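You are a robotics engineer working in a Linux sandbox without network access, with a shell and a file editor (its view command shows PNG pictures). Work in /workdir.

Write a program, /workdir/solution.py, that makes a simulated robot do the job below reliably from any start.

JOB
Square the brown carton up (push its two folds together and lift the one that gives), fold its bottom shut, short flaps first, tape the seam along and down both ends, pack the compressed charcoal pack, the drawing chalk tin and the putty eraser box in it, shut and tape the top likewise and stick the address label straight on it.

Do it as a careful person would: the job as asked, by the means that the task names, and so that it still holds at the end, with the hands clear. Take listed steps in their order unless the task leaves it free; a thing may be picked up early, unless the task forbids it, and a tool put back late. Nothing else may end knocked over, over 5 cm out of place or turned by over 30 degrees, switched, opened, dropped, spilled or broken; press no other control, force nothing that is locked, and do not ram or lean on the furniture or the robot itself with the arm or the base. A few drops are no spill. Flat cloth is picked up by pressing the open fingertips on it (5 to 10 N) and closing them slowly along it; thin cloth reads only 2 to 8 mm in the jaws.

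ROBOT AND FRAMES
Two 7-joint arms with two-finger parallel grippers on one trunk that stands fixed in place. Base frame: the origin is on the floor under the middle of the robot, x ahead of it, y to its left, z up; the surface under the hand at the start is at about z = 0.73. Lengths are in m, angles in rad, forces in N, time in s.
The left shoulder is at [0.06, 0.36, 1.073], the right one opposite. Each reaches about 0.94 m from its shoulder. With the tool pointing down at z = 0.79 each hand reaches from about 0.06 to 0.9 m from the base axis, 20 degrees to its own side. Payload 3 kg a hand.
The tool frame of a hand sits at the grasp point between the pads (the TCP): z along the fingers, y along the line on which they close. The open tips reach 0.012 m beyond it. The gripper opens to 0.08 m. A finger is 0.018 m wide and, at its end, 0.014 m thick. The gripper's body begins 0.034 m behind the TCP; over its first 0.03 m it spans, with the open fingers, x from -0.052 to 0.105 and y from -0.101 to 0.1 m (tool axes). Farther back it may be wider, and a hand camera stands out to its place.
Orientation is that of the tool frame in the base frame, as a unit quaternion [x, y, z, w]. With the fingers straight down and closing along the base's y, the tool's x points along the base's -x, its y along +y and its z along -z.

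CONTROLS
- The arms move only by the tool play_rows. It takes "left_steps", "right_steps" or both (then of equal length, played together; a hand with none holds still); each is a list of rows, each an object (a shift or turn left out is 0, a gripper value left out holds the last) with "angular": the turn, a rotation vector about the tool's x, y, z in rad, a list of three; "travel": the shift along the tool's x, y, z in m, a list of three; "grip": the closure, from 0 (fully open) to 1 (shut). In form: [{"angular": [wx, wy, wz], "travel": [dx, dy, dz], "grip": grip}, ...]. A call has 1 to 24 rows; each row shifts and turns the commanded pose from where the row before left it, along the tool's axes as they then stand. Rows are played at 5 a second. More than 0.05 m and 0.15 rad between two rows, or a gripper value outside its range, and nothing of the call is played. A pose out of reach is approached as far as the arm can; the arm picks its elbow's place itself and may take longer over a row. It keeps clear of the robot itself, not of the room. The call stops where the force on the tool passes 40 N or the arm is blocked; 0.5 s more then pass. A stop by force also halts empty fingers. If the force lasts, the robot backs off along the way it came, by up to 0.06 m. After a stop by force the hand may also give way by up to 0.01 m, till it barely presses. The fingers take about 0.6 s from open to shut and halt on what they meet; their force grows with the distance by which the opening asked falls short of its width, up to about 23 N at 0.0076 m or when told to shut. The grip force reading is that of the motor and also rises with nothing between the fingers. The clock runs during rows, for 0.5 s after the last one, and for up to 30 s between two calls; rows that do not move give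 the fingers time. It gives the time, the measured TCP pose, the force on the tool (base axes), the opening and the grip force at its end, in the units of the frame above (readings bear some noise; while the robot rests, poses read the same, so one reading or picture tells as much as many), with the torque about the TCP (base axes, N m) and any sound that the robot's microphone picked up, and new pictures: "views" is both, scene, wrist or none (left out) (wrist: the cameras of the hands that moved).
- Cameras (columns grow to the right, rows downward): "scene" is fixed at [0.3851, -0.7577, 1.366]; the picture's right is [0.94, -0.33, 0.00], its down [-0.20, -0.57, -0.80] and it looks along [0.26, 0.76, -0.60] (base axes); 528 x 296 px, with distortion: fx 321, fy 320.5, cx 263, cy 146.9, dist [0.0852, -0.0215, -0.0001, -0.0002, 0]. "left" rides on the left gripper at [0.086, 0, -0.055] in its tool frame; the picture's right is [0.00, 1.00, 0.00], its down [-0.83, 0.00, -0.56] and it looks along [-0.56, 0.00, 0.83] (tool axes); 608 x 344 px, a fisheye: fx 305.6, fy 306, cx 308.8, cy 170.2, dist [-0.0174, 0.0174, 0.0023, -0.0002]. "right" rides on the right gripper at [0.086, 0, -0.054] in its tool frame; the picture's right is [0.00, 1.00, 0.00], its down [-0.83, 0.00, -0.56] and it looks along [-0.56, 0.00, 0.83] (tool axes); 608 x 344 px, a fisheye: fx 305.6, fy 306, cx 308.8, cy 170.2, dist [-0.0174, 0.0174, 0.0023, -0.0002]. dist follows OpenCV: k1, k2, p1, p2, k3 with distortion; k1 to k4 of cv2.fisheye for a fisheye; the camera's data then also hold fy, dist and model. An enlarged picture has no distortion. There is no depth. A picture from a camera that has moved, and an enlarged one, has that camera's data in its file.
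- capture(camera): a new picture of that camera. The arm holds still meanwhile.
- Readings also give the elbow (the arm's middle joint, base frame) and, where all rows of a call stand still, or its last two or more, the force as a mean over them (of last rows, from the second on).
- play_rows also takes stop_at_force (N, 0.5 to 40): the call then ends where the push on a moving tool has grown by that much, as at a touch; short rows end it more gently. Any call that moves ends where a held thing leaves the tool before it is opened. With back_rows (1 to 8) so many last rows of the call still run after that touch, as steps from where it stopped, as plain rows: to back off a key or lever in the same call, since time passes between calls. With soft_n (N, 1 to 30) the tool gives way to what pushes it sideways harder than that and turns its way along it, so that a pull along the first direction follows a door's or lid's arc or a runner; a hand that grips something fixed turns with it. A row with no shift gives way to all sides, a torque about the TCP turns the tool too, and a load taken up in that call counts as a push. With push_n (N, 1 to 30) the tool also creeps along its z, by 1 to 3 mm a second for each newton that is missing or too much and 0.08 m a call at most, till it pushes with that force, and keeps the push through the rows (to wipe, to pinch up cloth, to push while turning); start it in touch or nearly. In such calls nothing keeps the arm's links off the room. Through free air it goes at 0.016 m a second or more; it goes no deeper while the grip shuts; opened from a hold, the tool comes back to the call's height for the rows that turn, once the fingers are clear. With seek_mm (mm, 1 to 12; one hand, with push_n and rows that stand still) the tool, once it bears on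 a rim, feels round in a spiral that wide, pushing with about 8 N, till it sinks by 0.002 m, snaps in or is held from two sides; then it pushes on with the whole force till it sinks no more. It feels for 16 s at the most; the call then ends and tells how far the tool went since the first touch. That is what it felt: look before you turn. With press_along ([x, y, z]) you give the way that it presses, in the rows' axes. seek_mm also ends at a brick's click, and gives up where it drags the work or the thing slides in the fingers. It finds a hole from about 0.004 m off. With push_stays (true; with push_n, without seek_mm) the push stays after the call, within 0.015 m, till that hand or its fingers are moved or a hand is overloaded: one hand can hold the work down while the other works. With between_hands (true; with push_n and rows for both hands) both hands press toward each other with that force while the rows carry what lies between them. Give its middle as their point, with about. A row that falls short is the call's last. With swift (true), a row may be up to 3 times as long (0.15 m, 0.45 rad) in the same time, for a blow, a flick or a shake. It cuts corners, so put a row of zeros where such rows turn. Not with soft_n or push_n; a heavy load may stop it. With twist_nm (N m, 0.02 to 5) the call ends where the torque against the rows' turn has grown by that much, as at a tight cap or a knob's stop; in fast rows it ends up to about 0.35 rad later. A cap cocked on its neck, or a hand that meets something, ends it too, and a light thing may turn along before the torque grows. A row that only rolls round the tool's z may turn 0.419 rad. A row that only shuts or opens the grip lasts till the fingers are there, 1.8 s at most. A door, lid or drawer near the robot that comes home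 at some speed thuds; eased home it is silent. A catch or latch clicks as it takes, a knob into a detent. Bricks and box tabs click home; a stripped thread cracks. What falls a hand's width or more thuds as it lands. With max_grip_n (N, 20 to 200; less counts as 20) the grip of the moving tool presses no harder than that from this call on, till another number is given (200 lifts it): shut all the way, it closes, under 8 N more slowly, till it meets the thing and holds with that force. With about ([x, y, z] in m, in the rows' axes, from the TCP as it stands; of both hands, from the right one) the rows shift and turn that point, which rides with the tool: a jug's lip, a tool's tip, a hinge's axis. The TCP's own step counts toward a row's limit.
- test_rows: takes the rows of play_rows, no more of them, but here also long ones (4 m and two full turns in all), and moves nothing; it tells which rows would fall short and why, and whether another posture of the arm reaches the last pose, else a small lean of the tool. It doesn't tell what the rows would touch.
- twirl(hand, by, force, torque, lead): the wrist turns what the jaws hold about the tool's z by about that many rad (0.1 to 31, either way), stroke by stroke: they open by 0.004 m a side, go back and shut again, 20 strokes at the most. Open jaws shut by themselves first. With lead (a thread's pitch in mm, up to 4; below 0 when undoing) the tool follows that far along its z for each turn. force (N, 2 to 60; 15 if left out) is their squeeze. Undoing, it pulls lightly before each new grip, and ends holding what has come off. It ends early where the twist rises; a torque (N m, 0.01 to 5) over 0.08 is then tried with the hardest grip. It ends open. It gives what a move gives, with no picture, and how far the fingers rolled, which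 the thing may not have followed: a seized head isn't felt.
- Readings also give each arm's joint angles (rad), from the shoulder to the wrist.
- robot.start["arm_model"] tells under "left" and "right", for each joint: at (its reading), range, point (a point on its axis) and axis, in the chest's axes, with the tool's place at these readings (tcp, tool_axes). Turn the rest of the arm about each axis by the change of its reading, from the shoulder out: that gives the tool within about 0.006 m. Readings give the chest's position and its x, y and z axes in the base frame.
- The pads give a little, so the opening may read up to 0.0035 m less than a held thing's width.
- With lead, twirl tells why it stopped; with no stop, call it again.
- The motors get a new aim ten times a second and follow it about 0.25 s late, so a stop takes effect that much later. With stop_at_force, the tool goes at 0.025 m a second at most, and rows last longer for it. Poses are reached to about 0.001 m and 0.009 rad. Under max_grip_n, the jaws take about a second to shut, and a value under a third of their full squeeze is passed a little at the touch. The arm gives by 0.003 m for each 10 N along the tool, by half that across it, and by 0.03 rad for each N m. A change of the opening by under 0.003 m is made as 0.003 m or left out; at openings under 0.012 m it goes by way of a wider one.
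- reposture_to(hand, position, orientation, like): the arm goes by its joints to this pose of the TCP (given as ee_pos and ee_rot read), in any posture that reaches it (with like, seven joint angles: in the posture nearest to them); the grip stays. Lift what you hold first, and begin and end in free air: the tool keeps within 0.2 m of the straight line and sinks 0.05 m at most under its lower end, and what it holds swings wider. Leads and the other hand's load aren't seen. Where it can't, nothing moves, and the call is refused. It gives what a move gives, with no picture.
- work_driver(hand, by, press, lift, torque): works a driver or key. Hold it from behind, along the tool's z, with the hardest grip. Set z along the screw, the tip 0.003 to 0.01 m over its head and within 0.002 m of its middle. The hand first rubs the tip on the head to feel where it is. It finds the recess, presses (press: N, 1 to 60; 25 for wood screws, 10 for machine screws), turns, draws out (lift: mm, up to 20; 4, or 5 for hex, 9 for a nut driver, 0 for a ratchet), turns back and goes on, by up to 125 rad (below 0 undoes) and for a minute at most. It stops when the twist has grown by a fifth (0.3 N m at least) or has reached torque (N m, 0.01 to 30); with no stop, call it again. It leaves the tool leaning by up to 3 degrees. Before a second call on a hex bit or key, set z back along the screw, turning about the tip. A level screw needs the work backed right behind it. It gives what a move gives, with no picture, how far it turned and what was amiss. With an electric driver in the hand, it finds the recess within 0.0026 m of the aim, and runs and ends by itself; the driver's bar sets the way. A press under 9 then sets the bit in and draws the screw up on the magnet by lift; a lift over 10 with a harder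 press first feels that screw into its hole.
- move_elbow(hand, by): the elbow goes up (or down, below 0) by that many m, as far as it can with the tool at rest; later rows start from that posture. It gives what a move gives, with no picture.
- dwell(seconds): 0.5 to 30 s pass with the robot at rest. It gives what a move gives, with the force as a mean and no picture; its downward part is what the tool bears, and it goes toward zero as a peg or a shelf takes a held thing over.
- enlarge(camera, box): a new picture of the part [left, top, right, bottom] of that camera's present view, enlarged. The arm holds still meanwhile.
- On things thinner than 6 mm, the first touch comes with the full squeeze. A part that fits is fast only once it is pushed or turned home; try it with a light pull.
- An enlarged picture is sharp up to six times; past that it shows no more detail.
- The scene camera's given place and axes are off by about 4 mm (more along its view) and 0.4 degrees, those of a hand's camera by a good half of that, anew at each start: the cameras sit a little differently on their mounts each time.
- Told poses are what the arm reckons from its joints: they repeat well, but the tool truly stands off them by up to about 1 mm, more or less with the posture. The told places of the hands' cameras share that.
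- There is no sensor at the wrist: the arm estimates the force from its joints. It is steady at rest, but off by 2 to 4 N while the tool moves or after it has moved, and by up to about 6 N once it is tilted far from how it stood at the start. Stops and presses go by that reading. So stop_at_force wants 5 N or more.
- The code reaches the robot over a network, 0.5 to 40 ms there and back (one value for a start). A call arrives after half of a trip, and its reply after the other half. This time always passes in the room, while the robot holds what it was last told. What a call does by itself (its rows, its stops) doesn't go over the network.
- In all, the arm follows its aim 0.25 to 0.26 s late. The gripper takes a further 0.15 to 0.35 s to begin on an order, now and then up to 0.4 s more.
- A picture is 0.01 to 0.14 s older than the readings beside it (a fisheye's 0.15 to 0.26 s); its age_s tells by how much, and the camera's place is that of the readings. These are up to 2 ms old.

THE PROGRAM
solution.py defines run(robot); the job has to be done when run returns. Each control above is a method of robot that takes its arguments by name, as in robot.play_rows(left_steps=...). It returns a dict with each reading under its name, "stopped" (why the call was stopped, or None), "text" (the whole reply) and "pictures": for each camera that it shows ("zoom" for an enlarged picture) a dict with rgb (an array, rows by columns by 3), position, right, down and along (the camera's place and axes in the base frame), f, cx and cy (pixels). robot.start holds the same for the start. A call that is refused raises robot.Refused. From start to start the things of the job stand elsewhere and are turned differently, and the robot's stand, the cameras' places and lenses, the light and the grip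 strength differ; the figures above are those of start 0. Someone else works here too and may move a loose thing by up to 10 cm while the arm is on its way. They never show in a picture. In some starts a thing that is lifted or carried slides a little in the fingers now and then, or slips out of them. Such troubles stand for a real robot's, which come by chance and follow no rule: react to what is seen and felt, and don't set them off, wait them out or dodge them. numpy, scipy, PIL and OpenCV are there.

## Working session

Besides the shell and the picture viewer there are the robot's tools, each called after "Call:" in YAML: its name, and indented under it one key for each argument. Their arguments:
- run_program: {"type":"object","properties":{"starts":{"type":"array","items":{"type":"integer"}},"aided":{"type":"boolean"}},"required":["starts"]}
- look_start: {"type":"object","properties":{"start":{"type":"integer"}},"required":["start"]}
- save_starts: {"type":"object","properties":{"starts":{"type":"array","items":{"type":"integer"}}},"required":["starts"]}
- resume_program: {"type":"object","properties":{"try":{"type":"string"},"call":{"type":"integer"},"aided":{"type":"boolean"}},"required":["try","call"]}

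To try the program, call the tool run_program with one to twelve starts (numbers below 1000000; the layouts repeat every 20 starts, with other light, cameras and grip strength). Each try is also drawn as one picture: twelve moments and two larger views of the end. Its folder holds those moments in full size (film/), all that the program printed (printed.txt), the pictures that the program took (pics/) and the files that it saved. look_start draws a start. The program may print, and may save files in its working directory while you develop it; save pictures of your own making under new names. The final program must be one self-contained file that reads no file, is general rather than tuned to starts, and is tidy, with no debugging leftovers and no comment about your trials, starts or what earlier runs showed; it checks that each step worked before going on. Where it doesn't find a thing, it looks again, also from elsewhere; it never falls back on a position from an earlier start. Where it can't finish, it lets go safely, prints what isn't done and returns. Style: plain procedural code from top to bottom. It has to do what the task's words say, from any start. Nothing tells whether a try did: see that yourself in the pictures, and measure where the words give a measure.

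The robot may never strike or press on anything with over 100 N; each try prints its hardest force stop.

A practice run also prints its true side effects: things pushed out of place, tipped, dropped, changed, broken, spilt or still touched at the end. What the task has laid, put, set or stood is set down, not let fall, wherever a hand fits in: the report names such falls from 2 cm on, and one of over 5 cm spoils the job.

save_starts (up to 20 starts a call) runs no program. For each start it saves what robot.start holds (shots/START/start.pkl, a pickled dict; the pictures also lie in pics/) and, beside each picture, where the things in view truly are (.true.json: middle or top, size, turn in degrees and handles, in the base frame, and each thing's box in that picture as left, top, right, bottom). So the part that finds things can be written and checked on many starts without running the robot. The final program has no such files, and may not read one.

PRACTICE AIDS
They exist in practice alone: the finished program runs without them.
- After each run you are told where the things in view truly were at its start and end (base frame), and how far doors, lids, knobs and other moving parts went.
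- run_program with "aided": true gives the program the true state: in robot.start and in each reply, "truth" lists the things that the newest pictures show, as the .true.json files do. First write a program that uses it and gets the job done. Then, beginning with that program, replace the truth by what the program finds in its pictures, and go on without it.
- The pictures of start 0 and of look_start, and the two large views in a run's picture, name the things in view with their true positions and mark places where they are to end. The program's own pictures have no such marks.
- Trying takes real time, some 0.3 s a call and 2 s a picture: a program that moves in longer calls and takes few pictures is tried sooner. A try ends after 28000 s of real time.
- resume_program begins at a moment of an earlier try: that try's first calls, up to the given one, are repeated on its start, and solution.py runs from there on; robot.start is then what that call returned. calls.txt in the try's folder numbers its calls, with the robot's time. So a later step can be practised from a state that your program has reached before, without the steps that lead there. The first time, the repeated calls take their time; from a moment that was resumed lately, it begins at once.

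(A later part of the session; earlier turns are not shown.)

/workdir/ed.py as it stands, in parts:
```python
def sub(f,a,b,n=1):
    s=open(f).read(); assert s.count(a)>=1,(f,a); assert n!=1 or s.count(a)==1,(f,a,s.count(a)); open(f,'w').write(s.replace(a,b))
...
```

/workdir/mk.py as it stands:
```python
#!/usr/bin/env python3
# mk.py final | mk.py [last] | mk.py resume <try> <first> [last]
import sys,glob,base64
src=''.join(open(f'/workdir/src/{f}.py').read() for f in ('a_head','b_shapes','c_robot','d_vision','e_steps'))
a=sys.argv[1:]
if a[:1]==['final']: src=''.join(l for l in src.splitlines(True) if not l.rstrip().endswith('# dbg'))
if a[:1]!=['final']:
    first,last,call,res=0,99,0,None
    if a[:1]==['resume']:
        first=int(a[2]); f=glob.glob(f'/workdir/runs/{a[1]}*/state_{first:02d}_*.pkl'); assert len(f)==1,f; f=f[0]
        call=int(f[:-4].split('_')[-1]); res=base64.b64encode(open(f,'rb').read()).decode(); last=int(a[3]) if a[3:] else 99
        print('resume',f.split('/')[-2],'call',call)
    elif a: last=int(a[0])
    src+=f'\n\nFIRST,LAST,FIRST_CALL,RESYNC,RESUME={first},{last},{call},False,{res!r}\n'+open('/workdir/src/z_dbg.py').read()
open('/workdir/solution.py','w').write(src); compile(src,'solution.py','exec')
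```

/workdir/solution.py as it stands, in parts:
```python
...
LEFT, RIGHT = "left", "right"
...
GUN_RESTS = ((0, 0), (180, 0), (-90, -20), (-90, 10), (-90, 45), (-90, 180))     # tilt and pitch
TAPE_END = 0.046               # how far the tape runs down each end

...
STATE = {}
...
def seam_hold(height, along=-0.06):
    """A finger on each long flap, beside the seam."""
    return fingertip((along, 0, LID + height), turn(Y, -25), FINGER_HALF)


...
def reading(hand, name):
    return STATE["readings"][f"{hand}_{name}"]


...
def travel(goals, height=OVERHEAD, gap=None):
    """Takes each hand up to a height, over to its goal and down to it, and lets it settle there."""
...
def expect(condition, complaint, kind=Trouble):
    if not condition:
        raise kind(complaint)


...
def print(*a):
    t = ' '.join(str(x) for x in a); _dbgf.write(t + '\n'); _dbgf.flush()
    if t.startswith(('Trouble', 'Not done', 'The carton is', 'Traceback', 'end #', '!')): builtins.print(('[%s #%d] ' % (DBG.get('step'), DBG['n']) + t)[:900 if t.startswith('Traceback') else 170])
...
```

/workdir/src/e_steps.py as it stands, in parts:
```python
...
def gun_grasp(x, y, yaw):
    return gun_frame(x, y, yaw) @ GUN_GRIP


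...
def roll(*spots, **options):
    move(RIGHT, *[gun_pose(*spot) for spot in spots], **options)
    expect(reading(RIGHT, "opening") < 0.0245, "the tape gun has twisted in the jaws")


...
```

```bash
cd /workdir && sed -n 1,400p src/e_steps.py
```

```text
# ---------------------------------------------------------------- making room

def survey():
    """Finds the flat carton and the free part of the table, and learns how the hands' cameras sit."""
    travel({LEFT: shift(0.38, -0.08, 1.12) @ DOWN, RIGHT: shift(0.38, -0.55, 1.12) @ DOWN})
    overview = pictures(HANDS)
    flat = search(overview, "brown", flat_shape, (0.62, -0.2, -90), 0.25, range(-90, 90, 10), 0.02)
    flat, match = fit(overview, "brown", flat_shape, flat, (0.03, 0.03, 10))
    STATE["carton"] = flat
    flat = find_flat()
    views = overview + STATE["views"] + look_at((*flat[:2], TABLE), HANDS, 105, 0.45, 46)
    numbers, match = fit(views, "brown", flat_shape, flat, (0.03, 0.03, 10), mounts=True)
    expect(match > LIKELY, "the pictures of the flat carton do not agree")
    STATE["mount"] = {hand: mount_error(error) for hand, error in zip(HANDS, numbers[3:].reshape(2, 6))}
    plan_places(overview, numbers[:3])


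def find_flat():
    """The flat carton, turned so that x leads past the slot in its upper layer to the fold that lifts."""
    _, (x, y, yaw) = find_carton(0, (flat_shape, (), ()))
    slot = np.array([[(along, side * across, 0.01) for along in np.arange(-0.038, -0.022, 0.001)]
                     for across in np.arange(0.06, 0.115, 0.005) for side in (-1, 1)])
    depth = []
    for end in (0, 180):
        light = np.concatenate([sample(view, "light", apply(placed(x, y, TABLE, yaw + end), slot)) for view in STATE["views"]])
        depth.append(np.nanmean(np.ptp(light, axis=1)))
    if depth[1] > depth[0]:
        STATE["carton"], _ = fit(STATE["views"], "brown", flat_shape, (x, y, wrap(yaw + 180)), (0.03, 0.03, 10))
    return STATE["carton"]


def plan_places(overview, flat):
    """Sets the places for each part of the work by the table's edges and the things on its left."""
    xs, ys = np.arange(0.3, 0.9, 0.005), np.arange(-1.1, 0.3, 0.005)
    grid = np.stack(np.meshgrid(xs, ys, TABLE, indexing="ij"), axis=-1)[:, :, 0]
    left, right = (sample(view, "green", grid) for view in overview)
    patch = np.ones((5, 5), np.uint8)
    green = cv2.morphologyEx((np.fmax(left, right) > 0.5).astype(np.uint8), cv2.MORPH_OPEN, patch)
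    expect(green.sum() > 2000, "the table is not seen")
    front = np.percentile(xs[green.argmax(axis=0)][green.any(axis=0)], 20)
    near = (xs > front + 0.02) & (xs < max(0.74, front + 0.25))
    right_edge = np.median(ys[green[near].argmax(axis=1)])

    on_flat = (np.abs(apply(np.linalg.inv(placed(flat[0], flat[1], 0, flat[2])), grid)[..., :2])
               < (FLAT_HALF + 0.008, ON_FLAPS + 0.008)).all(axis=-1)
    taken = cv2.morphologyEx(((left < 0.5) & ~on_flat & (ys > flat[1])).astype(np.uint8), cv2.MORPH_OPEN, patch)
    limit = min(ys[taken[near].any(axis=0)], default=ys[-1])

    STATE["place"] = {"flat": (max(0.62, front + 0.155), min(limit, 0.1) - 0.138 - FLAT_HALF, -90),
                      "folding": (max(0.59, front + 0.09), min(-0.16, limit - 0.155), ASKEW),
                      "taping": (max(0.62, front + 0.125), min(-0.17, limit - 0.215), 0),
                      "packing": (max(0.56, front + 0.08), min(-0.17, limit - 0.22), 0),
                      "turned": (max(0.56, front + 0.145), min(-0.22, limit - 0.29), 0),
                      "aside": (front + 0.225, max(right_edge + 0.113, min(-0.665, limit - 0.735)), 0)}
    STATE["tape gun"] = search(overview[1:], "red", gun_shape, (front + 0.2, -0.5, 0), 0.25, range(-180, 180, 15), 0.01)
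    STATE["address label"] = (front + 0.28, limit + 0.12, 0)
    STATE.update({name: (front + 0.12, limit + 0.11, 90) for name in GOODS})


def gun_grasp(x, y, yaw):
    return gun_frame(x, y, yaw) @ GUN_GRIP


def handle_in_view():
    return colour_map(pictures([RIGHT])[0], "red") > 0.5


def take_gun():
    found = hover_over(RIGHT, "tape gun", "red", gun_shape, lambda *gun: raised(gun_grasp(*gun), 0.17), 0.056)
    STATE["place"].setdefault("gun's own", found)
    grasp = gun_grasp(*found)
    move(RIGHT, raised(grasp, 0.055))
    expect(not move(RIGHT, grasp, touch=12), "the hand met something over the tape gun's handle")
    expect(seize(RIGHT, "tape gun", 0.017, 0.027), "the tape gun's handle is not in the jaws")
    STATE["gun grip"], STATE["seated"] = GUN_GRIP, handle_in_view()
    move(RIGHT, raised(grasp, 0.025), speed=0.08)


def lay_gun(place):
    grasp = gun_grasp(*STATE["place"][place])
    travel({RIGHT: raised(grasp, 0.025)}, 0)
    move(RIGHT, raised(grasp, -0.001), touch=10)
    release(RIGHT, 0.056)
    STATE["tape gun"] = STATE["place"][place]
    move(RIGHT, raised(grasp, 0.17))


def gun_aside():
    rest(LEFT)
    take_gun()
    lay_gun("aside")


def lay_out_flat():
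    """Slides the flat carton under two fingertips to where both its folds can be reached."""
    goal = STATE["place"]["flat"]
    for _ in range(6):
        x, y, yaw = find_flat()
        swing = np.clip(wrap(goal[2] - yaw), -90, 90)
        if np.hypot(x - goal[0], y - goal[1]) < 0.015 and abs(swing) < 6:
            return

        def press(x, y, heading):
            return fingertip((x, y, TABLE + 0.0045), turn(Z, heading))

        start, inner = press(x, y, -swing / 2), min(x, goal[0])
        travel({LEFT: REST[LEFT], RIGHT: raised(start, 0.03)}, gap=JAWS)
        move(RIGHT, start, speed=0.03)
        radius = 0.0004 * abs(swing)      # card that is kept sliding turns more easily
        circle = [press(inner + radius * (cos(360 * share) - 1), goal[1] + radius * sin(360 * share), swing * (share - 0.5))
                  for share in np.linspace(0, 1, 9)]
        move(RIGHT, *circle, press(*goal[:2], swing / 2), speed=0.08, spin=25)
        move(RIGHT, raised(aim(RIGHT), 0.03), speed=0.08)
        STATE["carton"] = (*goal[:2], yaw + swing)
    raise Trouble("the flat carton does not slide into place")


# ---------------------------------------------------------------- making up the carton

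def squeeze_force(frame):
    return (force(RIGHT) - force(LEFT)) @ frame[:3, 0] / 2


def break_folds_open(near, lean):
    """Pushes the two folds together and lifts the far one. Tells whether it gave."""
    def flat_pose(hand, squeeze, lift=0.0):
        if hand == LEFT:
            return near @ near_fold_stop(2, squeeze)
        point = (2 * FLAT_HALF - squeeze, 0, CARD + 2 * HALF_WIDTH * sin(2) + lift)
        return near @ fingertip(point, turn(Y, lean) @ turn(Z, 90), 0, -FOLD_GAP / 2)

    def rising_pose(hand, corner, squeeze):
        return near @ fold_hold(hand, corner, squeeze, lean=lean)

    travel({hand: raised(flat_pose(hand, -0.011), 0.025) for hand in HANDS}, gap=FOLD_GAP)
    expect(not both(flat_pose, [(-0.011,)], touch=12), "a hand met something beside the flat carton")
    idle = squeeze_force(near)
    both(flat_pose, [(0.003,), (0.003, 0.018)], speed=0.025)
    for squeeze in np.arange(0.005, 0.022, 0.002):
        both(flat_pose, [(squeeze, 0.018)], speed=0.025)
        if squeeze_force(near) - idle > 22:
            break
    both(rising_pose, [(14, squeeze), (20, squeeze / 2), (26, 0.001)], speed=0.05)
    if squeeze_force(near) - idle < 10:
        return True
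    both(flat_pose, [(0.005, 0.03), (0.003,), (-0.011,)], speed=0.05)
    return False


def take_by_folds():
    """Gets the opening carton between the hands. Gives the frame of its near fold, and the angle between its walls."""
    if STATE["opened"]:
        _, (x, y, yaw, corner) = find_carton(0.05, *[(lying_shape, (corner,), (20,)) for corner in (35, 85, 60, 5)])
        if corner > 12:
            near = placed(x, y, TABLE, yaw) @ shift(-HALF_LENGTH)
            travel({hand: raised(near @ fold_hold(hand, corner, -0.008), 0.03) for hand in HANDS}, gap=FOLD_GAP)
            both(lambda hand, squeeze: near @ fold_hold(hand, corner, squeeze), [(-0.008,), (0,)], speed=0.04)
            return near, min(corner, 85)
    lay_out_flat()
    x, y, yaw = STATE["carton"]
    near = placed(x, y, TABLE, yaw) @ shift(-FLAT_HALF)
    STATE["opened"] = True
    expect(any(break_folds_open(near, lean) for lean in (25, 20, 30)), "neither fold of the flat carton gives")
    return near, 26


def square_up():
    """Opens the flat carton into a tube, and bends it past square so that it springs back to square."""
    near, first = take_by_folds()

    def pose(hand, corner, press=0.0):
        slid = near @ shift(0.0008 * max(0, min(corner, 90) - max(40, first)))
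        return slid @ fold_hold(hand, corner, press=press)

    both(pose, [(corner,) for corner in (33, 40, 50, 55, 60, 70, 80, 90) if corner > first], speed=0.075)
    move(RIGHT, pose(RIGHT, 90, 0.003), speed=0.015)
    move(LEFT, *[near @ shift(-back, 0, up) @ np.linalg.inv(near) @ aim(LEFT) for back, up in ((0.012, 0.005), (0.02, 0.04), (0.06, 0.1), (0.2, 0.25))])
    move(RIGHT, *[pose(RIGHT, corner, 0.003) for corner in range(95, 136, 5)], speed=0.05)
    call("dwell", seconds=8)
    move(RIGHT, *[pose(RIGHT, corner, 0.0025) for corner in range(130, 89, -5)], speed=0.05)
    move(RIGHT, pose(RIGHT, 90, -0.008), speed=0.01)
    STATE["carton"] = (*apply(near, (HALF_LENGTH + 0.055, 0, 0))[:2], yaw_of(near))
    _, (*_, corner) = find_carton(0.08, (lying_shape, (90,), (20,)))
    expect(abs(corner - 90) < 12, "the carton does not stay square")


def stand_up():
    """Takes the lying tube by its upper flap and stands it on end, its bottom flaps up."""
    shape, (x, y, yaw, corner, *_) = find_carton(0.08, (lying_shape, (90,), (20,)), box_form())
    if shape is not lying_shape:
        return
    goal = STATE["place"]["folding"]
    start = lying_frame(x, y, yaw, corner) @ shift(HALF_WIDTH * cos(corner)) @ flap_pinch(1, 0)
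    end = placed(goal[0], goal[1], TABLE + ON_FLAPS, ASKEW) @ flap_pinch(1, 0)
    rest(RIGHT)
    travel({LEFT: start @ shift(z=-0.05)}, gap=0.056)
    move(LEFT, start, speed=0.1)
    pinch_flap(LEFT)

    between = np.array([min(goal[0], 0.58), goal[1] + 0.03])
    path = []
    for pitch, share, room in ((15, 0, 0.003), (30, 0, 0.008), (45, 0, 0.01), (60, 0, 0.01),
                               (75, 0.1, 0.012), (90, 0.4, 0.015), (90, 1, 0.015)):
        height = TABLE + room + ON_FLAPS * sin(pitch) + (HALF_WIDTH + CARD) * cos(pitch)
        pose = placed(0, 0, height, yaw + share * (ASKEW - yaw)) @ turn(X, 90 - pitch) @ flap_pinch(1, 0)
        pose[:2, 3] = start[:2, 3] + (between - start[:2, 3]) * pitch / 90 + (end[:2, 3] - between) * share
        path.append(pose)
    move(LEFT, *path, speed=0.1, spin=28)
    move(LEFT, end, speed=0.025)
    release_flap(LEFT)
    STATE["carton"] = goal
    find_box()


def pinch_flap(hand):
    expect(seize(hand, "carton", 0.0015, 0.006), "the flap is not in the jaws")


def release_flap(hand):
    release(hand, 0.04)
    move(hand, aim(hand) @ shift(z=-0.05))


def box_frame(x, y, yaw):
    return placed(x, y, TABLE + (ON_BOTTOM if STATE["upright"] else ON_FLAPS), yaw)


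def box_form():
    return upright_shape if STATE["upright"] else standing_shape, (90, *STATE["flaps"]), (4, 10, 10, 10, 10)


def find_box():
    """The frame of the carton as it stands. Notes how far its upper flaps are folded in."""
    _, numbers = find_carton(0.07 if STATE["upright"] else 0.14, box_form())
    STATE["flaps"] = tuple(numbers[4:])
    return box_frame(*numbers[:3])


def carton_is_at(place, distance, angle):
    x, y, yaw = np.subtract(STATE["carton"], STATE["place"][place])
    return np.hypot(x, y) < distance and abs(yaw) < angle


def carry(place):
    """Takes the standing carton by its right flap to a place."""
    find_box()
    if carton_is_at(place, 0.012, 5):
        return
    start, goal = np.array(STATE["carton"]), np.array(STATE["place"][place])
    grasp = flap_pinch(-1, -STATE["flaps"][1])
    lift = 0 if STATE["packed"] else 0.004
    travel({LEFT: REST[LEFT], RIGHT: box_frame(*start) @ grasp @ shift(z=-0.05)}, gap=0.048)
    move(RIGHT, box_frame(*start) @ grasp, speed=0.1)
    pinch_flap(RIGHT)
    move(RIGHT, *[raised(box_frame(*spot), lift) @ grasp for spot in np.linspace(start, goal, 5)],
         box_frame(*goal) @ grasp, speed=0.075, spin=23)
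    release_flap(RIGHT)
    STATE["carton"] = goal
    find_box()
    expect(carton_is_at(place, 0.03, 12), "the carton did not follow the hand")


def fold_short_flaps():
    """Both hands bend the short flaps well past level, so that they spring back to level."""
    carry("folding")
    box = box_frame(*STATE["carton"])

    def pose(hand, angle):
        return box @ short_flap_push(hand, angle)

    travel({hand: raised(pose(hand, -25), 0.05) for hand in HANDS}, TABLE + 0.33, JAWS)
    both(pose, [(angle,) for angle in (-25, *range(0, 111, 10))], speed=0.05)
    for gap in (JAWS, 0.066, 0.052, 0.038, 0.0235):
        play({hand: [box @ short_flap_pinch(hand)] for hand in HANDS}, speed=0.05, gap=gap)
    call("dwell", seconds=8)
    for gap in (0.04, 0.06, JAWS):
        play({hand: [aim(hand)] for hand in HANDS}, gap=gap)
    both(pose, [(angle,) for angle in range(110, 59, -10)], speed=0.1)
    STATE["flaps"] = (*STATE["flaps"][:2], 88, 88)
    find_box()
    expect(min(STATE["flaps"][2:]) > 70, "a short flap does not stay down")


def fold_long_flaps():
    carry("taping")
    box = box_frame(*STATE["carton"])
    first = min(STATE["flaps"][:2]) - 22

    def pose(hand, angle):
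        return box @ long_flap_push(hand, angle, np.interp(angle, (0, 90), (0.06, 0.05)))

    travel({hand: box @ long_flap_push(hand, first, 0.11) for hand in HANDS}, gap=0.072)
    both(pose, [(angle,) for angle in np.linspace(first, 94, 11)], speed=0.05)
    call("dwell", seconds=8)
    both(pose, [(angle,) for angle in (75, 60, 45, 30)], speed=0.1)
    STATE["flaps"] = (53, 53, 88, 88)
    find_box()
    expect(min(STATE["flaps"][:2]) > 40, "a long flap does not stay down")


def slide_carton(goal):
    """Draws the carton along under two fingertips on its shut flaps."""
    start = box_frame(*STATE["carton"])
    travel({LEFT: start @ seam_hold(0.06, 0), RIGHT: REST[RIGHT]}, gap=0.064)
    move(LEFT, start @ seam_hold(-0.007, 0), box_frame(*goal) @ seam_hold(-0.007, 0), box_frame(*goal) @ seam_hold(0.06, 0),
         speed=0.04, spin=15)
    STATE["carton"] = goal
    find_box()


def clearing():
    return np.add(STATE["place"]["aside"][:2], (0, 0.08))


def slide_gun(x, y, yaw):
    """Slides the lying tape gun under two fingertips to the free part of the table, and swings its handle round."""
    def press(x, y, heading, height=-0.006):
        return placed(x, y, TABLE + 2 * ROLL_HEIGHT + height, heading) @ fingertip(0 * Z, turn(Y, -lean_to_reach(x, y)), FINGER_HALF)

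    swing = np.clip(-yaw, -90, 90)
    travel({RIGHT: press(x, y, 0, 0.03)}, gap=0.05)
    move(RIGHT, press(x, y, 0), speed=0.03)
    move(RIGHT, press(x, clearing()[1], 0), press(*clearing(), 0), press(*clearing(), swing), press(*clearing(), swing, 0.04),
         speed=0.08, spin=25)
    STATE["tape gun"] = (*clearing(), yaw + swing)


def turn_gun_over(x, y, yaw, tilt, pitch):
    """Turns a fallen tape gun from its wrong side up on to its roll, or from its roll down on to its right side."""
    standing, facing = abs(sin(tilt)) > 0.7, abs(yaw) < 110
    frame = gun_frame(x, y, yaw, tilt)
    point = frame[:3, 3] + (ROLL_RADIUS - TIP) * Z if standing else apply(frame, HANDLE - 0.025 * X)
    upright = placed(*point, yaw if facing else yaw + 180) @ DOWN
    grasp = shift(*point) @ turn(Y, -lean_to_reach(*point[:2])) @ shift(*-point) @ upright
    travel({RIGHT: grasp @ shift(z=-0.06)}, gap=JAWS)
    expect(not move(RIGHT, grasp, touch=12), "the hand met something over the fallen tape gun")
    expect(seize(RIGHT, "tape gun", 0.015, 0.07), "the fallen tape gun is not in the jaws")

    tip = 52 if standing else 80
    yaw = -30 if facing else -80
    end = gun_frame(*clearing(), yaw, tilt + tip) @ np.linalg.inv(frame) @ upright
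    end = raised(end, max(0, TABLE + 0.105 * sin(tip) - 0.034 * cos(tip) - end[2, 3]))
    move(RIGHT, raised(grasp, 0.03), within_reach(RIGHT, shift(0, clearing()[1] - y, 0.03) @ grasp), speed=0.1)
    travel({RIGHT: raised(end, 0.02)}, TABLE + 0.13)
    move(RIGHT, end, touch=10)
    release(RIGHT, JAWS)
    STATE["tape gun"] = (*clearing(), yaw + pitch)
    move(RIGHT, aim(RIGHT) @ shift(z=-0.07), speed=0.04)


def ready_gun():
    """Leaves the tape gun on its side, with its handle toward the robot and room round it."""
    for _ in range(8):
        rest(LEFT)
        x, y, yaw, tilt, pitch = find_gun()
        grips = apply(gun_frame(x, y, yaw, tilt, pitch), [0 * Z, HANDLE])
        away = np.add(STATE["place"]["packing"], (0, 0.1, 0))
        if grips[:, 1].max() > STATE["carton"][1] - HALF_WIDTH - 0.125 and STATE["carton"][1] < away[1] - 0.03:
            slide_carton(away)
        elif abs(sin(tilt)) < 0.7 and (abs(wrap(yaw)) > 75 or lean_to_reach(*grips[1, :2]) > 0):
            slide_gun(x, y, wrap(yaw))
        elif cos(tilt) < 0.7:
            turn_gun_over(x, y, wrap(yaw), tilt, pitch)
        else:
            return
    raise Trouble("the tape gun cannot be set right")


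def taped_share(box, points):
    """The share of some points on the carton's middle line that are more orange than the card beside them."""
    gains = []
    for view in STATE["views"]:
        middle, left, right = sample(view, "blue", apply(box, [np.add(points, (0, aside, 0)) for aside in (0, 0.045, -0.045)]))
        gains.append((left + right) / 2 - middle)
    return np.mean(np.fmax.reduce(gains) > 0.1)


def gun_pose(along, height, lean, aside=0.0):
    return box_frame(*STATE["carton"]) @ shift(y=-aside) @ roller_at(along, height, lean) @ STATE["gun grip"]


def roll(*spots, **options):
    move(RIGHT, *[gun_pose(*spot) for spot in spots], **options)
    expect(reading(RIGHT, "opening") < 0.0245, "the tape gun has twisted in the jaws")


def press_on_wall(end, height, lean):
    """Brings the roller against an end wall till it presses. Tells where it is aimed then."""
    idle = reading(RIGHT, "moment")[1]
    lever = (roller_at(0, 0, lean) @ shift(*HANDLE))[2, 3] - LID
    for along in end * np.arange(0.118, 0.111, -0.002):
        roll(*[(along, height, lean)] * 2, speed=0.03)
        print("PRESS", along, round(end * (idle - reading(RIGHT, "moment")[1]) / lever, 1), reading(RIGHT, "opening"), reading(RIGHT, "grasp_force"))  # dbg
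        if end * (idle - reading(RIGHT, "moment")[1]) / lever > 4:
            return along
    expect(end < 0, "the roller does not meet the carton's far end")
    return along


def press_on_lid(along):
```

```bash
cd /workdir && sed -n 400,770p src/e_steps.py; cat src/z_dbg.py
```

```text
def press_on_lid(along):
    """Lowers the roller till it presses. That tells where along its handle the gun is held."""
    idle = force(RIGHT)[2]
    for height in np.arange(0.012, -0.003, -0.0015):
        roll(*[(along, height, 0)] * 2)
        if force(RIGHT)[2] - idle > 6:
            STATE["gun grip"] = shift(0.009 - height) @ STATE["gun grip"]
            return
    raise Trouble("the roller does not meet the carton")


def cut_tape(along, height):
    """Tilts the gun back till its blade parts the tape."""
    STATE["heard"] = ""
    for lean in (46, 41, 37, 33, 29):
        roll((along - 0.005, height, lean), spin=15)
        if "snap" in STATE["heard"]:
            break
    roll((-0.14, height, lean), (-0.17, -0.03, 30), (-0.17, 0.06, 30), speed=0.1)


def run_gun(gun_place):
    """The left hand holds the flaps down while the right one runs the gun up the far wall, along and down the near one."""
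    box = box_frame(*STATE["carton"])
    beside = gun_grasp(box[0, 3] + 0.075, box[1, 3] - 0.27, 0)
    travel({LEFT: box @ seam_hold(0.06)}, gap=0.064)
    move(LEFT, box @ seam_hold(-0.007), speed=0.05)
    take_gun()
    move(RIGHT, raised(beside, 0.025), raised(beside, 0.11), gun_pose(0.09, -0.03, 0, 0.22))
    roll((0.145, -0.03, 0, 0.15), (0.145, -0.03, 0), *[(0.135, -TAPE_END, 0)] * 2)
    moved = (handle_in_view() ^ STATE["seated"]).sum() / STATE["seated"].sum()
    print("SEATED", moved, reading(RIGHT, "opening"))  # dbg
    expect(moved < 0.1, "the tape gun has slid in the jaws", Slip)
    wall = press_on_wall(1, -TAPE_END, 0)
    roll((wall, 0.003, 0), (0.116, 0.012, 0), (0.108, 0.015, 0), (0.103, 0.015, 0), (0.103, 0.015, 0), speed=0.04)
    press_on_lid(0.103)
    roll((0.06, 0.009, 0), speed=0.04)

    move(LEFT, box @ seam_hold(0.007), speed=0.02)
    move(LEFT, box @ shift(-0.02) @ seam_hold(0.06), box @ shift(y=0.12) @ side_hold(0.06), box @ side_hold(0.02))
    move(LEFT, box @ side_hold(-0.009), speed=0.03)
    roll((0, 0.009, 0), (-0.06, 0.007, 25), (-0.106, 0.004, 62), (-0.121, 0.004, 62), (-0.128, -0.001, 62),
         *[(-0.129, -0.009, 62)] * 2, speed=0.05, spin=23)
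    wall = press_on_wall(-1, -0.009, 62)
    roll((wall, -TAPE_END, 62), speed=0.04)
    cut_tape(wall, -TAPE_END)
    STATE["flaps"] = (90, 90, 90, 90)
    move(LEFT, box @ side_hold(0.015), speed=0.05)
    move(LEFT, box @ shift(y=0.1) @ side_hold(0.11))
    move(RIGHT, gun_pose(-0.17, 0.06, 30, 0.2), raised(beside, 0.15), raised(beside, 0.025))
    lay_gun(gun_place)


def seam_is_taped():
    box = find_box()
    seam = [(along, 0, LID) for along in np.arange(-0.1, 0.101, 0.01)]
    end = [(-HALF_LENGTH - CARD, 0, LID - down) for down in np.arange(0.012, 0.036, 0.003)]
    print("SHARES", [taped_share(box, strip) for strip in (seam, end)])  # dbg
    return min(taped_share(box, strip) for strip in (seam, end)) > 0.9


def tape_seam(gun_place):
    if seam_is_taped():
        return
    ready_gun()
    if not carton_is_at("taping", 0.025, 12):
        slide_carton(STATE["place"]["taping"])
    run_gun(gun_place)
    expect(seam_is_taped(), "the tape does not cover the seam and its end")


def gun_back():
    for _ in range(3):
        ready_gun()
        distance, angle = apart(gun_frame(*STATE["tape gun"]), gun_frame(*STATE["place"]["gun's own"]))
        if distance < 0.02 and angle < 12:
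            return
        take_gun()
        lay_gun("gun's own")
    raise Trouble("the tape gun does not come to lie in its place")


def turn_over():
    """Both hands squeeze the long walls between their fingertips and roll the carton onto its taped bottom."""
    start = np.array(STATE["carton"])
    goal = np.array([*STATE["place"]["turned"][:2], start[2]])
    high = 0.112
    low = ON_FLAPS + LID - high

    def pose(hand, height, gap, roll, lean):
        x, y, yaw = start + (goal - start) * roll / 180
        return placed(x, y, TABLE + height, yaw) @ wall_press(hand, gap, roll, lean)

    travel({hand: pose(hand, 0.26, 0.05, 0, 45) for hand in HANDS}, gap=0.068)
    both(pose, [(high + 0.075, 0.015, 0, 15), (high, 0.01, 0, 12)])
    both(pose, [(high, -0.005, 0, 12)], speed=0.03)
    both(pose, [(0.13, -0.005, 0, 12), (0.18, -0.005, 0, 0)], speed=0.075, spin=23)
    both(pose, [(0.18, -0.005, roll, 0) for roll in range(15, 181, 15)], spin=28)
    both(pose, [(0.14, -0.005, 180, -12), (low + 0.01, -0.005, 180, -12)], speed=0.1, spin=23)
    both(pose, [(low - 0.001, -0.005, 180, -12), (low, 0.01, 180, -12)], speed=0.02)
    both(pose, [(low + 0.02, 0.04, 180, -22), (0.25, 0.08, 180, -22)])
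    STATE.update(carton=goal, flaps=(0, 0, 0, 0), upright=True)
    find_box()


def spread_long_flaps():
    """Bends the long flaps outward, so that a hand fits between them."""
    carry("packing")
    box = box_frame(*STATE["carton"])

    def pose(hand, outward, reach=0.06):
        return box @ long_flap_spread(hand, outward, reach)

    travel({hand: raised(pose(hand, -18), 0.05) for hand in HANDS}, gap=0.072)
    both(pose, [(-18, 0.066)], speed=0.1)
    both(pose, [(outward,) for outward in (0, 15, 30, 45, 60, 75, 85)], speed=0.075)
    call("dwell", seconds=6)
    both(pose, [(outward,) for outward in (70, 55, 40, 25)], speed=0.1)
    STATE["flaps"] = (-49, -49, 0, 0)
    find_box()
    expect(max(STATE["flaps"][:2]) < -35, "a long flap does not stay open")


# ---------------------------------------------------------------- packing and labelling

def find_label():
    find_small(LEFT, "address label", "white", sheet_shape(*LABEL_SIZE, LABEL_TOP))


def goods_frame(name):
    x, y, yaw = STATE[name]
    return placed(x, y, STATE["foot"].get(name, LABEL_TOP), wrap(yaw - 45, 180) + 45)


def stack_top():
    return TABLE + CARD + sum(GOODS[name][1][2] for name in STATE["packed"])


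def find_dropped(name):
    """Finds out from two sides whether a thing has come to lie on the board, on the table or in the carton."""
    views = []
    for heading, distance, reach in ((0, 0.38, 0.2), (60, 0.38, 0.2), (-30, 0.45, 0.3), (90, 0.45, 0.3)):
        views = views[-1:] + look_at((*STATE[name][:2], TABLE + 0.03), [LEFT], heading, distance, 64)
        if len(views) > 1:
            fits = {foot: spot(views, GOODS[name][0], goods_shape(name, foot), STATE[name], (0.03, 0.03, 20),
                               reach, range(-90, 90, 15), 0.01) for foot in (BOARD, TABLE, stack_top())}
            foot = max(fits, key=lambda foot: fits[foot][1])
            if fits[foot][1] > LIKELY:
                STATE[name], STATE["foot"][name] = fits[foot][0], foot
                return
    raise Trouble(f"the {name} is not to be seen")


def way_clear(name, neighbours, margin):
    """The shortest shift of a thing, along its own axes, that leaves room for the fingers beside it."""
    length, width, _ = GOODS[name][1]
    needed = np.array([(x, side * (width / 2 + 0.024), 0) for x in (-0.012, 0.012) for side in (-1, 1)]
                      + [(x, side * (width / 2 - margin), 0) for x in np.linspace(-length / 2, length / 2, 5) for side in (-1, 1)])
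    shifts = sorted(((x / 400, y / 400, 0) for x in range(-24, 25) for y in range(-20, 21)), key=np.linalg.norm)
    for step in shifts:
        if not any((np.abs(apply(np.linalg.inv(frame) @ goods_frame(name), needed + step)[:, :2]) < half + margin).all(axis=1).any()
                   for frame, half in neighbours):
            return step
    raise Trouble(f"there is no room to take the {name}")


def neighbours_of(name, views):
    """The frames and half sizes of what stands round a thing. The label counts as larger: it is up where the fingers widen."""
    neighbours = [(goods_frame("address label"), np.divide(LABEL_SIZE, 2) + 0.013)]
    for other, (colour, size) in GOODS.items():
        if other != name and other not in STATE["packed"]:
            numbers, match = spot(views, colour, goods_shape(other, BOARD), STATE[other], (0.03, 0.03, 20), 0.13, range(-90, 90, 15), 0.01)
            if match > LIKELY:
                STATE[other] = numbers
                neighbours.append((goods_frame(other), np.divide(size[:2], 2)))
    STATE.setdefault("board", np.mean([STATE[other][0] for other in GOODS]))
    return neighbours


def take_goods(name, hold):
    """Picks a thing up; where a neighbour is too close to it, first slides it clear under the fingertips."""
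    colour, (_, width, height) = GOODS[name]
    foot = STATE["foot"][name]

    def grasp_of(x, y, yaw):
        return shift(x, y, foot + 0.012) @ turn(Y, bank) @ placed(0, 0, -0.012, wrap(yaw - 45, 180) + 45) @ hold

    def on_top(step, clearance):
        return goods_frame(name) @ fingertip(np.add(step, (0, 0, height + clearance)), shift())

    for _ in range(4):
        neighbours = neighbours_of(name, find_small(LEFT, name, colour, goods_shape(name, foot)))
        bank = 3 * np.sign(STATE["board"] - STATE[name][0]) * (foot == BOARD)     # to clear the board's rim
        grasp = grasp_of(*hover_over(LEFT, name, colour, goods_shape(name, foot),
                                     lambda *item: raised(grasp_of(*item), 0.12), width + 0.016))
        if any(way_clear(name, neighbours, 0)):
            step = way_clear(name, neighbours, 0.003)
            move(LEFT, on_top(0 * Z, 0.025), gap=0.016)
            move(LEFT, on_top(0 * Z, 0.004), speed=0.04)
            move(LEFT, on_top(0 * Z, -0.0015), speed=0.007)
            move(LEFT, on_top(step, -0.0015), on_top(step, 0.01), speed=0.015)
            continue
        move(LEFT, raised(grasp, 0.025))
        move(LEFT, grasp, touch=10)
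        if tool(LEFT)[2, 3] < grasp[2, 3] + 0.004 and seize(LEFT, name, width - 0.005, width + 0.005):
            move(LEFT, raised(grasp, 0.03), speed=0.075)
            return
        set_jaws(LEFT, width + 0.016)
    raise Trouble(f"the {name} does not come into the jaws")


def pack(name):
    """Sets a thing on the stack in the carton's middle, where the short flaps swing past it."""
    colour, (_, width, height) = GOODS[name]
    hold = fingertip((0, 0, height - 0.011), turn(Y, 15 if len(STATE["packed"]) < 2 else 10))
    find_box()
    if name not in STATE["foot"]:
        find_dropped(name)
    rest(RIGHT)
    if not STATE["packed"]:
        find_label()
    take_goods(name, hold)

    x, y, yaw = STATE["carton"]
    inside = placed(x, y, stack_top(), yaw + 90) @ shift(0.003)
    travel({LEFT: raised(inside @ hold, 0.08)}, TABLE + 0.22)
    move(LEFT, raised(inside @ hold, 0.02), speed=0.05)
    move(LEFT, raised(inside @ hold, -0.0005), touch=8)
    release(LEFT, width + 0.016)
    STATE[name] = (x, y, yaw + 90)
    del STATE["foot"][name]
    move(LEFT, raised(inside @ hold, 0.08), speed=0.075)
    travel({LEFT: raised(inside @ hold, 0.17)}, 0, JAWS)
    _, match = fit(pictures([LEFT]), colour, goods_shape(name, stack_top()), STATE[name], (0.03, 0.03, 20))
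    expect(match > 0.3, f"the {name} is not seen in the carton")
    STATE["packed"].append(name)


def take_label():
    """Takes the label by the tab that overhangs its feeder. The lower pad lifts the tab along its arc, since it sticks."""
    name, pitch, gap = "address label", 48, 0.03

    def grasp_of(x, y, yaw):
        return label_hold(placed(x, y, LABEL_TOP + 0.001, wrap(yaw, 180)) @ shift(-LABEL_TAB / 2), pitch)

    def hover_of(*label):
        return raised(grasp_of(*label) @ shift(z=-0.07), 0.06)

    rest(RIGHT)
    find_label()
    grasp = grasp_of(*hover_over(LEFT, name, "white", sheet_shape(*LABEL_SIZE, LABEL_TOP), hover_of, JAWS))
    back = -turn(Z, wrap(STATE[name][2], 180))[:3, 0]
    arc = [grasp @ shift(0, gap / 2 - LABEL_TAB * sin(angle), LABEL_TAB * (1 - cos(angle))) for angle in (pitch, 36, 24)]
    move(LEFT, shift(*0.035 * back) @ arc[0], gap=gap)
    move(LEFT, *arc, speed=0.02)
    move(LEFT, grasp, gap=0.012)
    expect(seize(LEFT, name, -0.001, 0.003), "the jaws met something at the label")
    move(LEFT, shift(*0.01 * back + 0.03 * Z) @ grasp, speed=0.04)
    move(LEFT, shift(*0.04 * back + 0.12 * Z) @ grasp, speed=0.1)


def stick_label():
    """Lays the label on the left flap and presses it on."""
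    box = box_frame(*STATE["carton"])
    take_label()
    top = box @ shift(0, HALF_WIDTH / 2, LID)

    def lay(slope, pitch):
        return label_hold(top @ shift(0.05 - 2 * LABEL_TAB * cos(slope), 0, 2 * LABEL_TAB * sin(slope) - 0.002), pitch)

    travel({LEFT: raised(lay(50, 42), 0.015)}, TABLE + 0.24)
    move(LEFT, lay(50, 42), lay(35, 48), lay(20, 53), lay(10, 55), lay(0, 55), speed=0.04, spin=14)
    release(LEFT, 0.016)
    move(LEFT, shift(*top[:3, :3] @ (-0.036, 0, 0.006)) @ aim(LEFT), speed=0.02)
    move(LEFT, shift(*top[:3, :3] @ (-0.02, 0, 0.08)) @ aim(LEFT))

    def press(along, height):
        return top @ fingertip((along, 0, height), turn(X, -10))

    travel({LEFT: press(LABEL_TAB, 0.02)}, TABLE + 0.16, 0)
    for along in (LABEL_TAB, 0, -LABEL_TAB):
        move(LEFT, press(along, 0.015))
        move(LEFT, press(along, -0.005), speed=0.025)
        call("dwell", seconds=1)
        move(LEFT, press(along, 0.015), speed=0.04)

    box = find_box()
    top = box @ shift(0, HALF_WIDTH / 2, LID)
    label, match = spot(STATE["views"], "white", sheet_shape(*LABEL_SIZE, top[2, 3]), (*top[:2, 3], yaw_of(top)), (0.03, 0.03, 20))
    expect(match > LIKELY and abs(wrap(label[2] - yaw_of(box), 180)) < 8, "the label is not straight on the carton")


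# ---------------------------------------------------------------- the job

def let_go():
    """Sets down whatever a hand holds, and takes the hands clear."""
    if STATE["held"][RIGHT] == "tape gun":
        above = raised(aim(RIGHT), 0.08)
        move(RIGHT, above, shift(y=min(0, STATE["carton"][1] - 0.22 - above[1, 3])) @ above, speed=0.08)
        lay_gun("aside")
    for hand in HANDS:
        if STATE["held"][hand]:
            move(hand, raised(aim(hand), -0.3), touch=6)
            STATE["foot"].pop(STATE["held"][hand], None)
            STATE[STATE["held"][hand]] = (*tool(hand)[:2, 3], STATE[STATE["held"][hand]][2])
            release(hand, JAWS)
    lifted = {hand: within_reach(hand, raised(tool(hand), 0.01)) for hand in HANDS}
    play({hand: [pose, within_reach(hand, pose @ shift(z=-0.03))] for hand, pose in lifted.items()}, speed=0.08)
    rest(*HANDS)


JOB = (("find the carton", survey),
       ("put the tape gun aside", gun_aside),
       ("lay the flat carton out", lambda: None),  # dbg
       ("square the carton up", square_up),
       ("stand the carton on end", stand_up),
       ("fold the bottom's short flaps", fold_short_flaps),
       ("fold the bottom's long flaps", fold_long_flaps),
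       ("tape the bottom", lambda: tape_seam("aside")),
       ("turn the carton over", turn_over),
       ("open the top", spread_long_flaps),
       *((f"pack the {name}", lambda name=name: pack(name)) for name in GOODS),
       ("fold the top's short flaps", fold_short_flaps),
       ("fold the top's long flaps", fold_long_flaps),
       ("tape the top", lambda: tape_seam("gun's own")),
       ("stick the label on", stick_label),
       ("put the tape gun back", gun_back),
       ("take the hands clear", lambda: rest(*HANDS)))


def begin(robot):
    STATE.update(robot=robot, readings=dict(robot.start), heard="", packed=[], green={}, held=dict.fromkeys(HANDS),
                 width={}, foot=dict.fromkeys(GOODS, BOARD), opened=False, upright=False, flaps=(0, 0, 0, 0),
                 mount={hand: np.eye(4) for hand in HANDS})
    STATE["aim"] = {hand: tool(hand) for hand in HANDS}
    STATE["arm model"] = robot.start["arm_model"]


def trouble_in(step):
    try:
        step()
    except (Trouble, STATE["robot"].Refused) as trouble:
        print("Trouble:", trouble)
        return trouble
    return None


def attempt(step):
    """Tries a step till it works. Slips come by chance, so they count for less than other troubles."""
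    patience = 12
    while patience > 0:
        trouble = trouble_in(step)
        if trouble is None:
            return True
        patience -= 1 if isinstance(trouble, Slip) else 3
        for _ in range(3):
            if not trouble_in(let_go):
                break
    return False


def run(robot):
    begin(robot)
    for index, (_, step) in enumerate(JOB):
        if not attempt(step):
            print("Not done:", "; ".join(name for name, _ in JOB[index:]))
            return
    print("The carton is packed, taped and labelled.")


# ================================================================ development only
import pickle, base64, time, traceback
np.set_printoptions(suppress=True, linewidth=170, precision=3)
import builtins
ARM_MODEL={'left': {'at': [0.12863, 0.07767, 0.09966, 2.02284, -0.00942, 1.04161, 0.23335], 'range': [[-2.86234, 2.86234], [-1.72788, 1.72788], [-2.86234, 2.86234], [0.10472, 3.03687], [-2.86234, 2.86234], [-0.57596, 3.12414], [-3.64774, 2.07694]], 'point': [[0.06, 0.36, 0.0], [0.06, 0.36, 0.0], [0.0843, 0.3569, 0.315], [0.1644, 0.3382, 0.3087], [0.5277, 0.2529, 0.186], [0.5277, 0.2529, 0.186], [0.6133, 0.2327, 0.079]], 'axis': [[0.0, 0.0, -1.0], [0.1283, 0.9917, 0.0], [-0.0769, 0.01, -0.997], [0.226, 0.9741, -0.0077], [-0.8399, 0.1989, 0.5049], [0.2307, 0.973, 0.0004], [-0.0001, -0.0004, 1.0]], 'slides': [False, False, False, False, False, False, False], 'tcp': [0.6133, 0.2327, -0.021], 'tool_axes': [[-1.0, -0.0006, -0.0001], [-0.0006, 1.0, 0.0004], [0.0001, 0.0004, -1.0]]}, 'right': {'at': [0.08063, 0.05061, 0.06475, 2.00311, -0.00401, 1.08786, 0.14643], 'range': [[-2.86234, 2.86234], [-1.72788, 1.72788], [-2.86234, 2.86234], [0.10472, 3.03687], [-2.86234, 2.86234], [-0.57596, 3.12414], [-3.64774, 2.07694]], 'point': [[0.06, -0.36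, 0.0], [0.06, -0.36, 0.0], [0.0759, -0.3587, 0.3156], [0.1574, -0.3468, 0.3114], [0.5318, -0.2916, 0.2063], [0.5318, -0.2916, 0.2063], [0.6189, -0.2787, 0.0993]], 'axis': [[0.0, 0.0, 1.0], [-0.0805, 0.9968, 0.0], [0.0504, 0.0041, 0.9987], [-0.1449, 0.9894, 0.0033], [0.8762, 0.1298, -0.4642], [-0.1467, 0.9892, -0.0002], [0.0003, -0.0002, -1.0]], 'slides': [False, False, False, False, False, False, False], 'tcp': [0.6189, -0.2787, -0.0007], 'tool_axes': [[-1.0, -0.0008, -0.0003], [-0.0008, 1.0, -0.0002], [0.0003, -0.0002, -1.0]]}}
_dbgf = open('dbg.txt', 'w')
def print(*a):
    t = ' '.join(str(x) for x in a); _dbgf.write(t + '\n'); _dbgf.flush()
    if t.startswith(('Trouble', 'Not done', 'The carton is', 'Traceback', 'end #', '!')): builtins.print(('[%s #%d] ' % (DBG.get('step'), DBG['n']) + t)[:900 if t.startswith('Traceback') else 170])
DBG = {'n': FIRST_CALL, 'T': {}, 'fresh': {}, 'k': 0, 'log': []}
_call, _make_view, _fit, _attempt, _begin, _run, _spot, _plan, _play = call, make_view, fit, attempt, begin, run, spot, plan_places, play
SHORT = {'brown': 'brown carton', 'red': 'red tape gun', 'gun': 'red tape gun', 'print': 'compressed charcoal pack', 'teal': 'drawing chalk tin', 'yellow': 'putty eraser box', 'white': 'address label'}
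def note(r):
    tr = r.get('truth')
    if tr:
        tr = tr['things'] if isinstance(tr, dict) else tr
        DBG['fresh'] = {t['name']: t for t in tr}; DBG['T'].update(DBG['fresh'])
def call(control, **a):
    r = _call(control, **a); DBG['n'] += 1; note(r)
    extra = [l for l in r['text'].split('\n') if l and not l.startswith(('time', 'left_', 'right_', 'chest', 'left joints', 'right joints', 'truth'))]
    import sys
    f = sys._getframe(1); names = []
    while f and len(names) < 3:
        if f.f_code.co_name not in ('play', 'move', 'both', '<listcomp>', '<lambda>', 'attempt', 'trouble_in', 'run', '<genexpr>'): names.append('%s:%d' % (f.f_code.co_name, f.f_lineno))
        f = f.f_back
    DBG['log'].append('%d t%.0f %s %s | %s | %s | %s' % (DBG['n'], r.get('time', 0), control[:4], '<'.join(names[:2]), ' '.join('%s%s F%s o%.4f E%s' % (h[0].upper(), reading(h, 'ee_pos'), reading(h, 'contact_force'), reading(h, 'opening'), np.round(reading(h, 'elbow'), 2)) for h in HANDS if control == 'dwell' or h + '_steps' in a or a.get('hand') == h), angles(), ' '.join(extra)[:200]))
    if extra and 'stop_at_force' not in a and control != 'capture': print('   #%d' % DBG['n'], names[0], ' '.join(extra)[:160])
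    return r
def angles():
    T = DBG['fresh']; c = T.get('brown carton')
    s = ' '.join(''.join(w[0] for w in k.split()[2:]) + '=%.0f' % t['now'] for k, t in sorted(T.items()) if 'now' in t and abs(t['now']) > 1.5 and 'back wall' not in k and 'right wall' not in k)
    return s + (' c%s y%.0f t%.0f' % (c['centre'], c['yaw'], c['tilt']) if c else '')
def make_view(hand, picture, tool, opening):
    v = _make_view(hand, picture, tool, opening); DBG['k'] += 1; v['id'] = DBG['n']
    p = {k: x for k, x in picture.items() if k != 'rgb'}
    pickle.dump(dict(hand=hand, picture=p, tool=tool, opening=opening, truth=DBG['fresh'], mount=STATE['mount'], green=dict(STATE['green'])), open('view%03d.pkl' % DBG['n'], 'wb'))
    return v
def true_pose(colour, shape):
    T = DBG['fresh']; t = T.get(SHORT[colour])
    if not t: return None
    x, y, a = *t['centre'][:2], t['yaw']
    if colour in ('red', 'gun'): return x + 0.0355 * cos(a) - 0.0085 * sin(a), y + 0.0355 * sin(a) + 0.0085 * cos(a), a
    if colour == 'white': return x, y, a + 90
    if shape is flat_shape: return x + 0.08 * cos(a), y + 0.08 * sin(a), a
    if shape in (standing_shape, upright_shape):
        b = T.get('brown carton back wall')
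        return b and ((x + b['centre'][0]) / 2, (y + b['centre'][1]) / 2, a)
    return x, y, a
def fit(views, colour, shape, guess, spread, mounts=False):
    t0 = time.process_time(); n, q = _fit(views, colour, shape, guess, spread, mounts); t = true_pose(colour, shape)
    print('  fit %s %s %s q%.2f (%.3f %.3f %.1f)%s%s' % (views[0].get('id'), colour, getattr(shape, '__name__', '')[:4].strip('<lam') if colour != 'brown' else shape.__name__[:4], q, *n[:3], ' ' + str(np.round(n[3:]).astype(int)) if len(n) > 3 and not mounts else '',
          ' err %.1f %.1f %.1f' % ((n[0] - t[0]) * 1000, (n[1] - t[1]) * 1000, wrap(n[2] - t[2], 180)) if t else ''), angles().split(' c[')[0] if len(n) > 3 and t and not mounts else '')
    if mounts: print('  mounts', (n[3:].reshape(2, 6) * [1000, 1000, 1000, 1, 1, 1]).round(1).tolist())
    return n, q
def plan_places(*a):
    _plan(*a); print('  places', {k: tuple(round(float(x), 3) for x in v[:2]) for k, v in STATE['place'].items()})
def begin(robot):
    robot.start.setdefault('arm_model', ARM_MODEL)
    _begin(robot); note(robot.start)
    if RESUME: STATE.update(pickle.loads(base64.b64decode(RESUME)))
    if RESUME and RESYNC: STATE['aim'] = {h: tool(h) for h in HANDS}
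class Stop(Exception): pass
def attempt(step, *a, **k):
    index = DBG['step'] = DBG.get('step', -1) + 1
    if index is not None:
        if index < FIRST: return True
        if index > LAST: raise Stop()
        pickle.dump({k: v for k, v in STATE.items() if k not in ('robot', 'readings', 'views', 'heard')}, open('state_%02d_%d.pkl' % (index, DBG['n']), 'wb'))
        print('== %d %s  #%d t%.0f' % (index, JOB[index][0], DBG['n'], STATE['readings']['time']))
    return _attempt(step, *a, **k)
def run(robot):
    try: _run(robot)
    except Stop: pickle.dump({k: v for k, v in STATE.items() if k not in ('robot', 'readings', 'views', 'heard')}, open('state_%02d_%d.pkl' % (LAST + 1, DBG['n']), 'wb'))
    except Exception: print(traceback.format_exc())
    print('end #%d t%.0f cpu %.0f' % (DBG['n'], STATE['readings']['time'], time.process_time()))
    open('log.txt', 'w').write('\n'.join(DBG['log']) + '\n')
```

```bash
cd /workdir && cat ed.py && python3 - <<'E'
from ed import *
sub(A,"TAPE_END = 0.046               # how far the tape runs down each end","BOTTOM_TAPE_END, TOP_TAPE_END = 0.054, 0.049       # how far the roller goes down each end")
sub(S,'''    for along in end * np.arange(0.118, 0.111, -0.002):
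        roll(*[(along, height, lean)] * 2, speed=0.03)
        print("PRESS", along, round(end * (idle - reading(RIGHT, "moment")[1]) / lever, 1), reading(RIGHT, "opening"), reading(RIGHT, "grasp_force"))  # dbg
        if end * (idle - reading(RIGHT, "moment")[1]) / lever > 4:
            return along
    expect(end < 0, "the roller does not meet the carton's far end")
    return along
''','''    for along in end * np.arange(0.118, 0.111, -0.002):
        roll(*[(along, height, lean)] * 2, speed=0.03)
        push = end * (idle - reading(RIGHT, "moment")[1]) / lever
        print("PRESS", along, round(push, 1), reading(RIGHT, "opening"), reading(RIGHT, "grasp_force"))  # dbg
        if push > 4:
            break
    expect(end < 0 or push > 2.5, "the roller does not meet the carton's far end")
    return along
''')
sub(S,'''    beside = gun_grasp(box[0, 3] + 0.075, box[1, 3] - 0.27, 0)
    travel({LEFT: box @ seam_hold(0.06)}, gap=0.064)''','''    beside = gun_grasp(box[0, 3] + 0.075, box[1, 3] - 0.27, 0)
    low = -TOP_TAPE_END if STATE["upright"] else -BOTTOM_TAPE_END
    travel({LEFT: box @ seam_hold(0.06)}, gap=0.064)''')
s=open(S).read().replace("-TAPE_END","low"); open(S,'w').write(s)
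E
grep -n "low\b" src/e_steps.py | head -20; python3 mk.py final && wc -l solution.py && grep -n "print(" solution.py
```

```text
def sub(f,a,b,n=1):
    s=open(f).read(); assert s.count(a)>=1,(f,a); assert n!=1 or s.count(a)==1,(f,a,s.count(a)); open(f,'w').write(s.replace(a,b))
def cut(f,a,b,new):
    s=open(f).read(); assert s.count(a)==1,(a,s.count(a)); i=s.index(a); j=s.index(b,i+1); open(f,'w').write(s[:i]+new+s[j:])
A,B,C,D,S=('/workdir/src/%s.py'%n for n in ('a_head','b_shapes','c_robot','d_vision','e_steps'))
260:    expect(carton_is_at(place, 0.03, 12), "the carton did not follow the hand")
426:    low = -TOP_TAPE_END if STATE["upright"] else -BOTTOM_TAPE_END
431:    roll((0.145, -0.03, 0, 0.15), (0.145, -0.03, 0), *[(0.135, low, 0)] * 2)
435:    wall = press_on_wall(1, low, 0)
446:    roll((wall, low, 62), speed=0.04)
447:    cut_tape(wall, low)
489:    low = ON_FLAPS + LID - high
500:    both(pose, [(0.14, -0.005, 180, -12), (low + 0.01, -0.005, 180, -12)], speed=0.1, spin=23)
501:    both(pose, [(low - 0.001, -0.005, 180, -12), (low, 0.01, 180, -12)], speed=0.02)
502:    both(pose, [(low + 0.02, 0.04, 180, -22), (0.25, 0.08, 180, -22)])
1541 solution.py
1516:        print("Trouble:", trouble)
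1539:            print("Not done:", "; ".join(name for name, _ in JOB[index:]))
1541:    print("The carton is packed, taped and labelled.")
```

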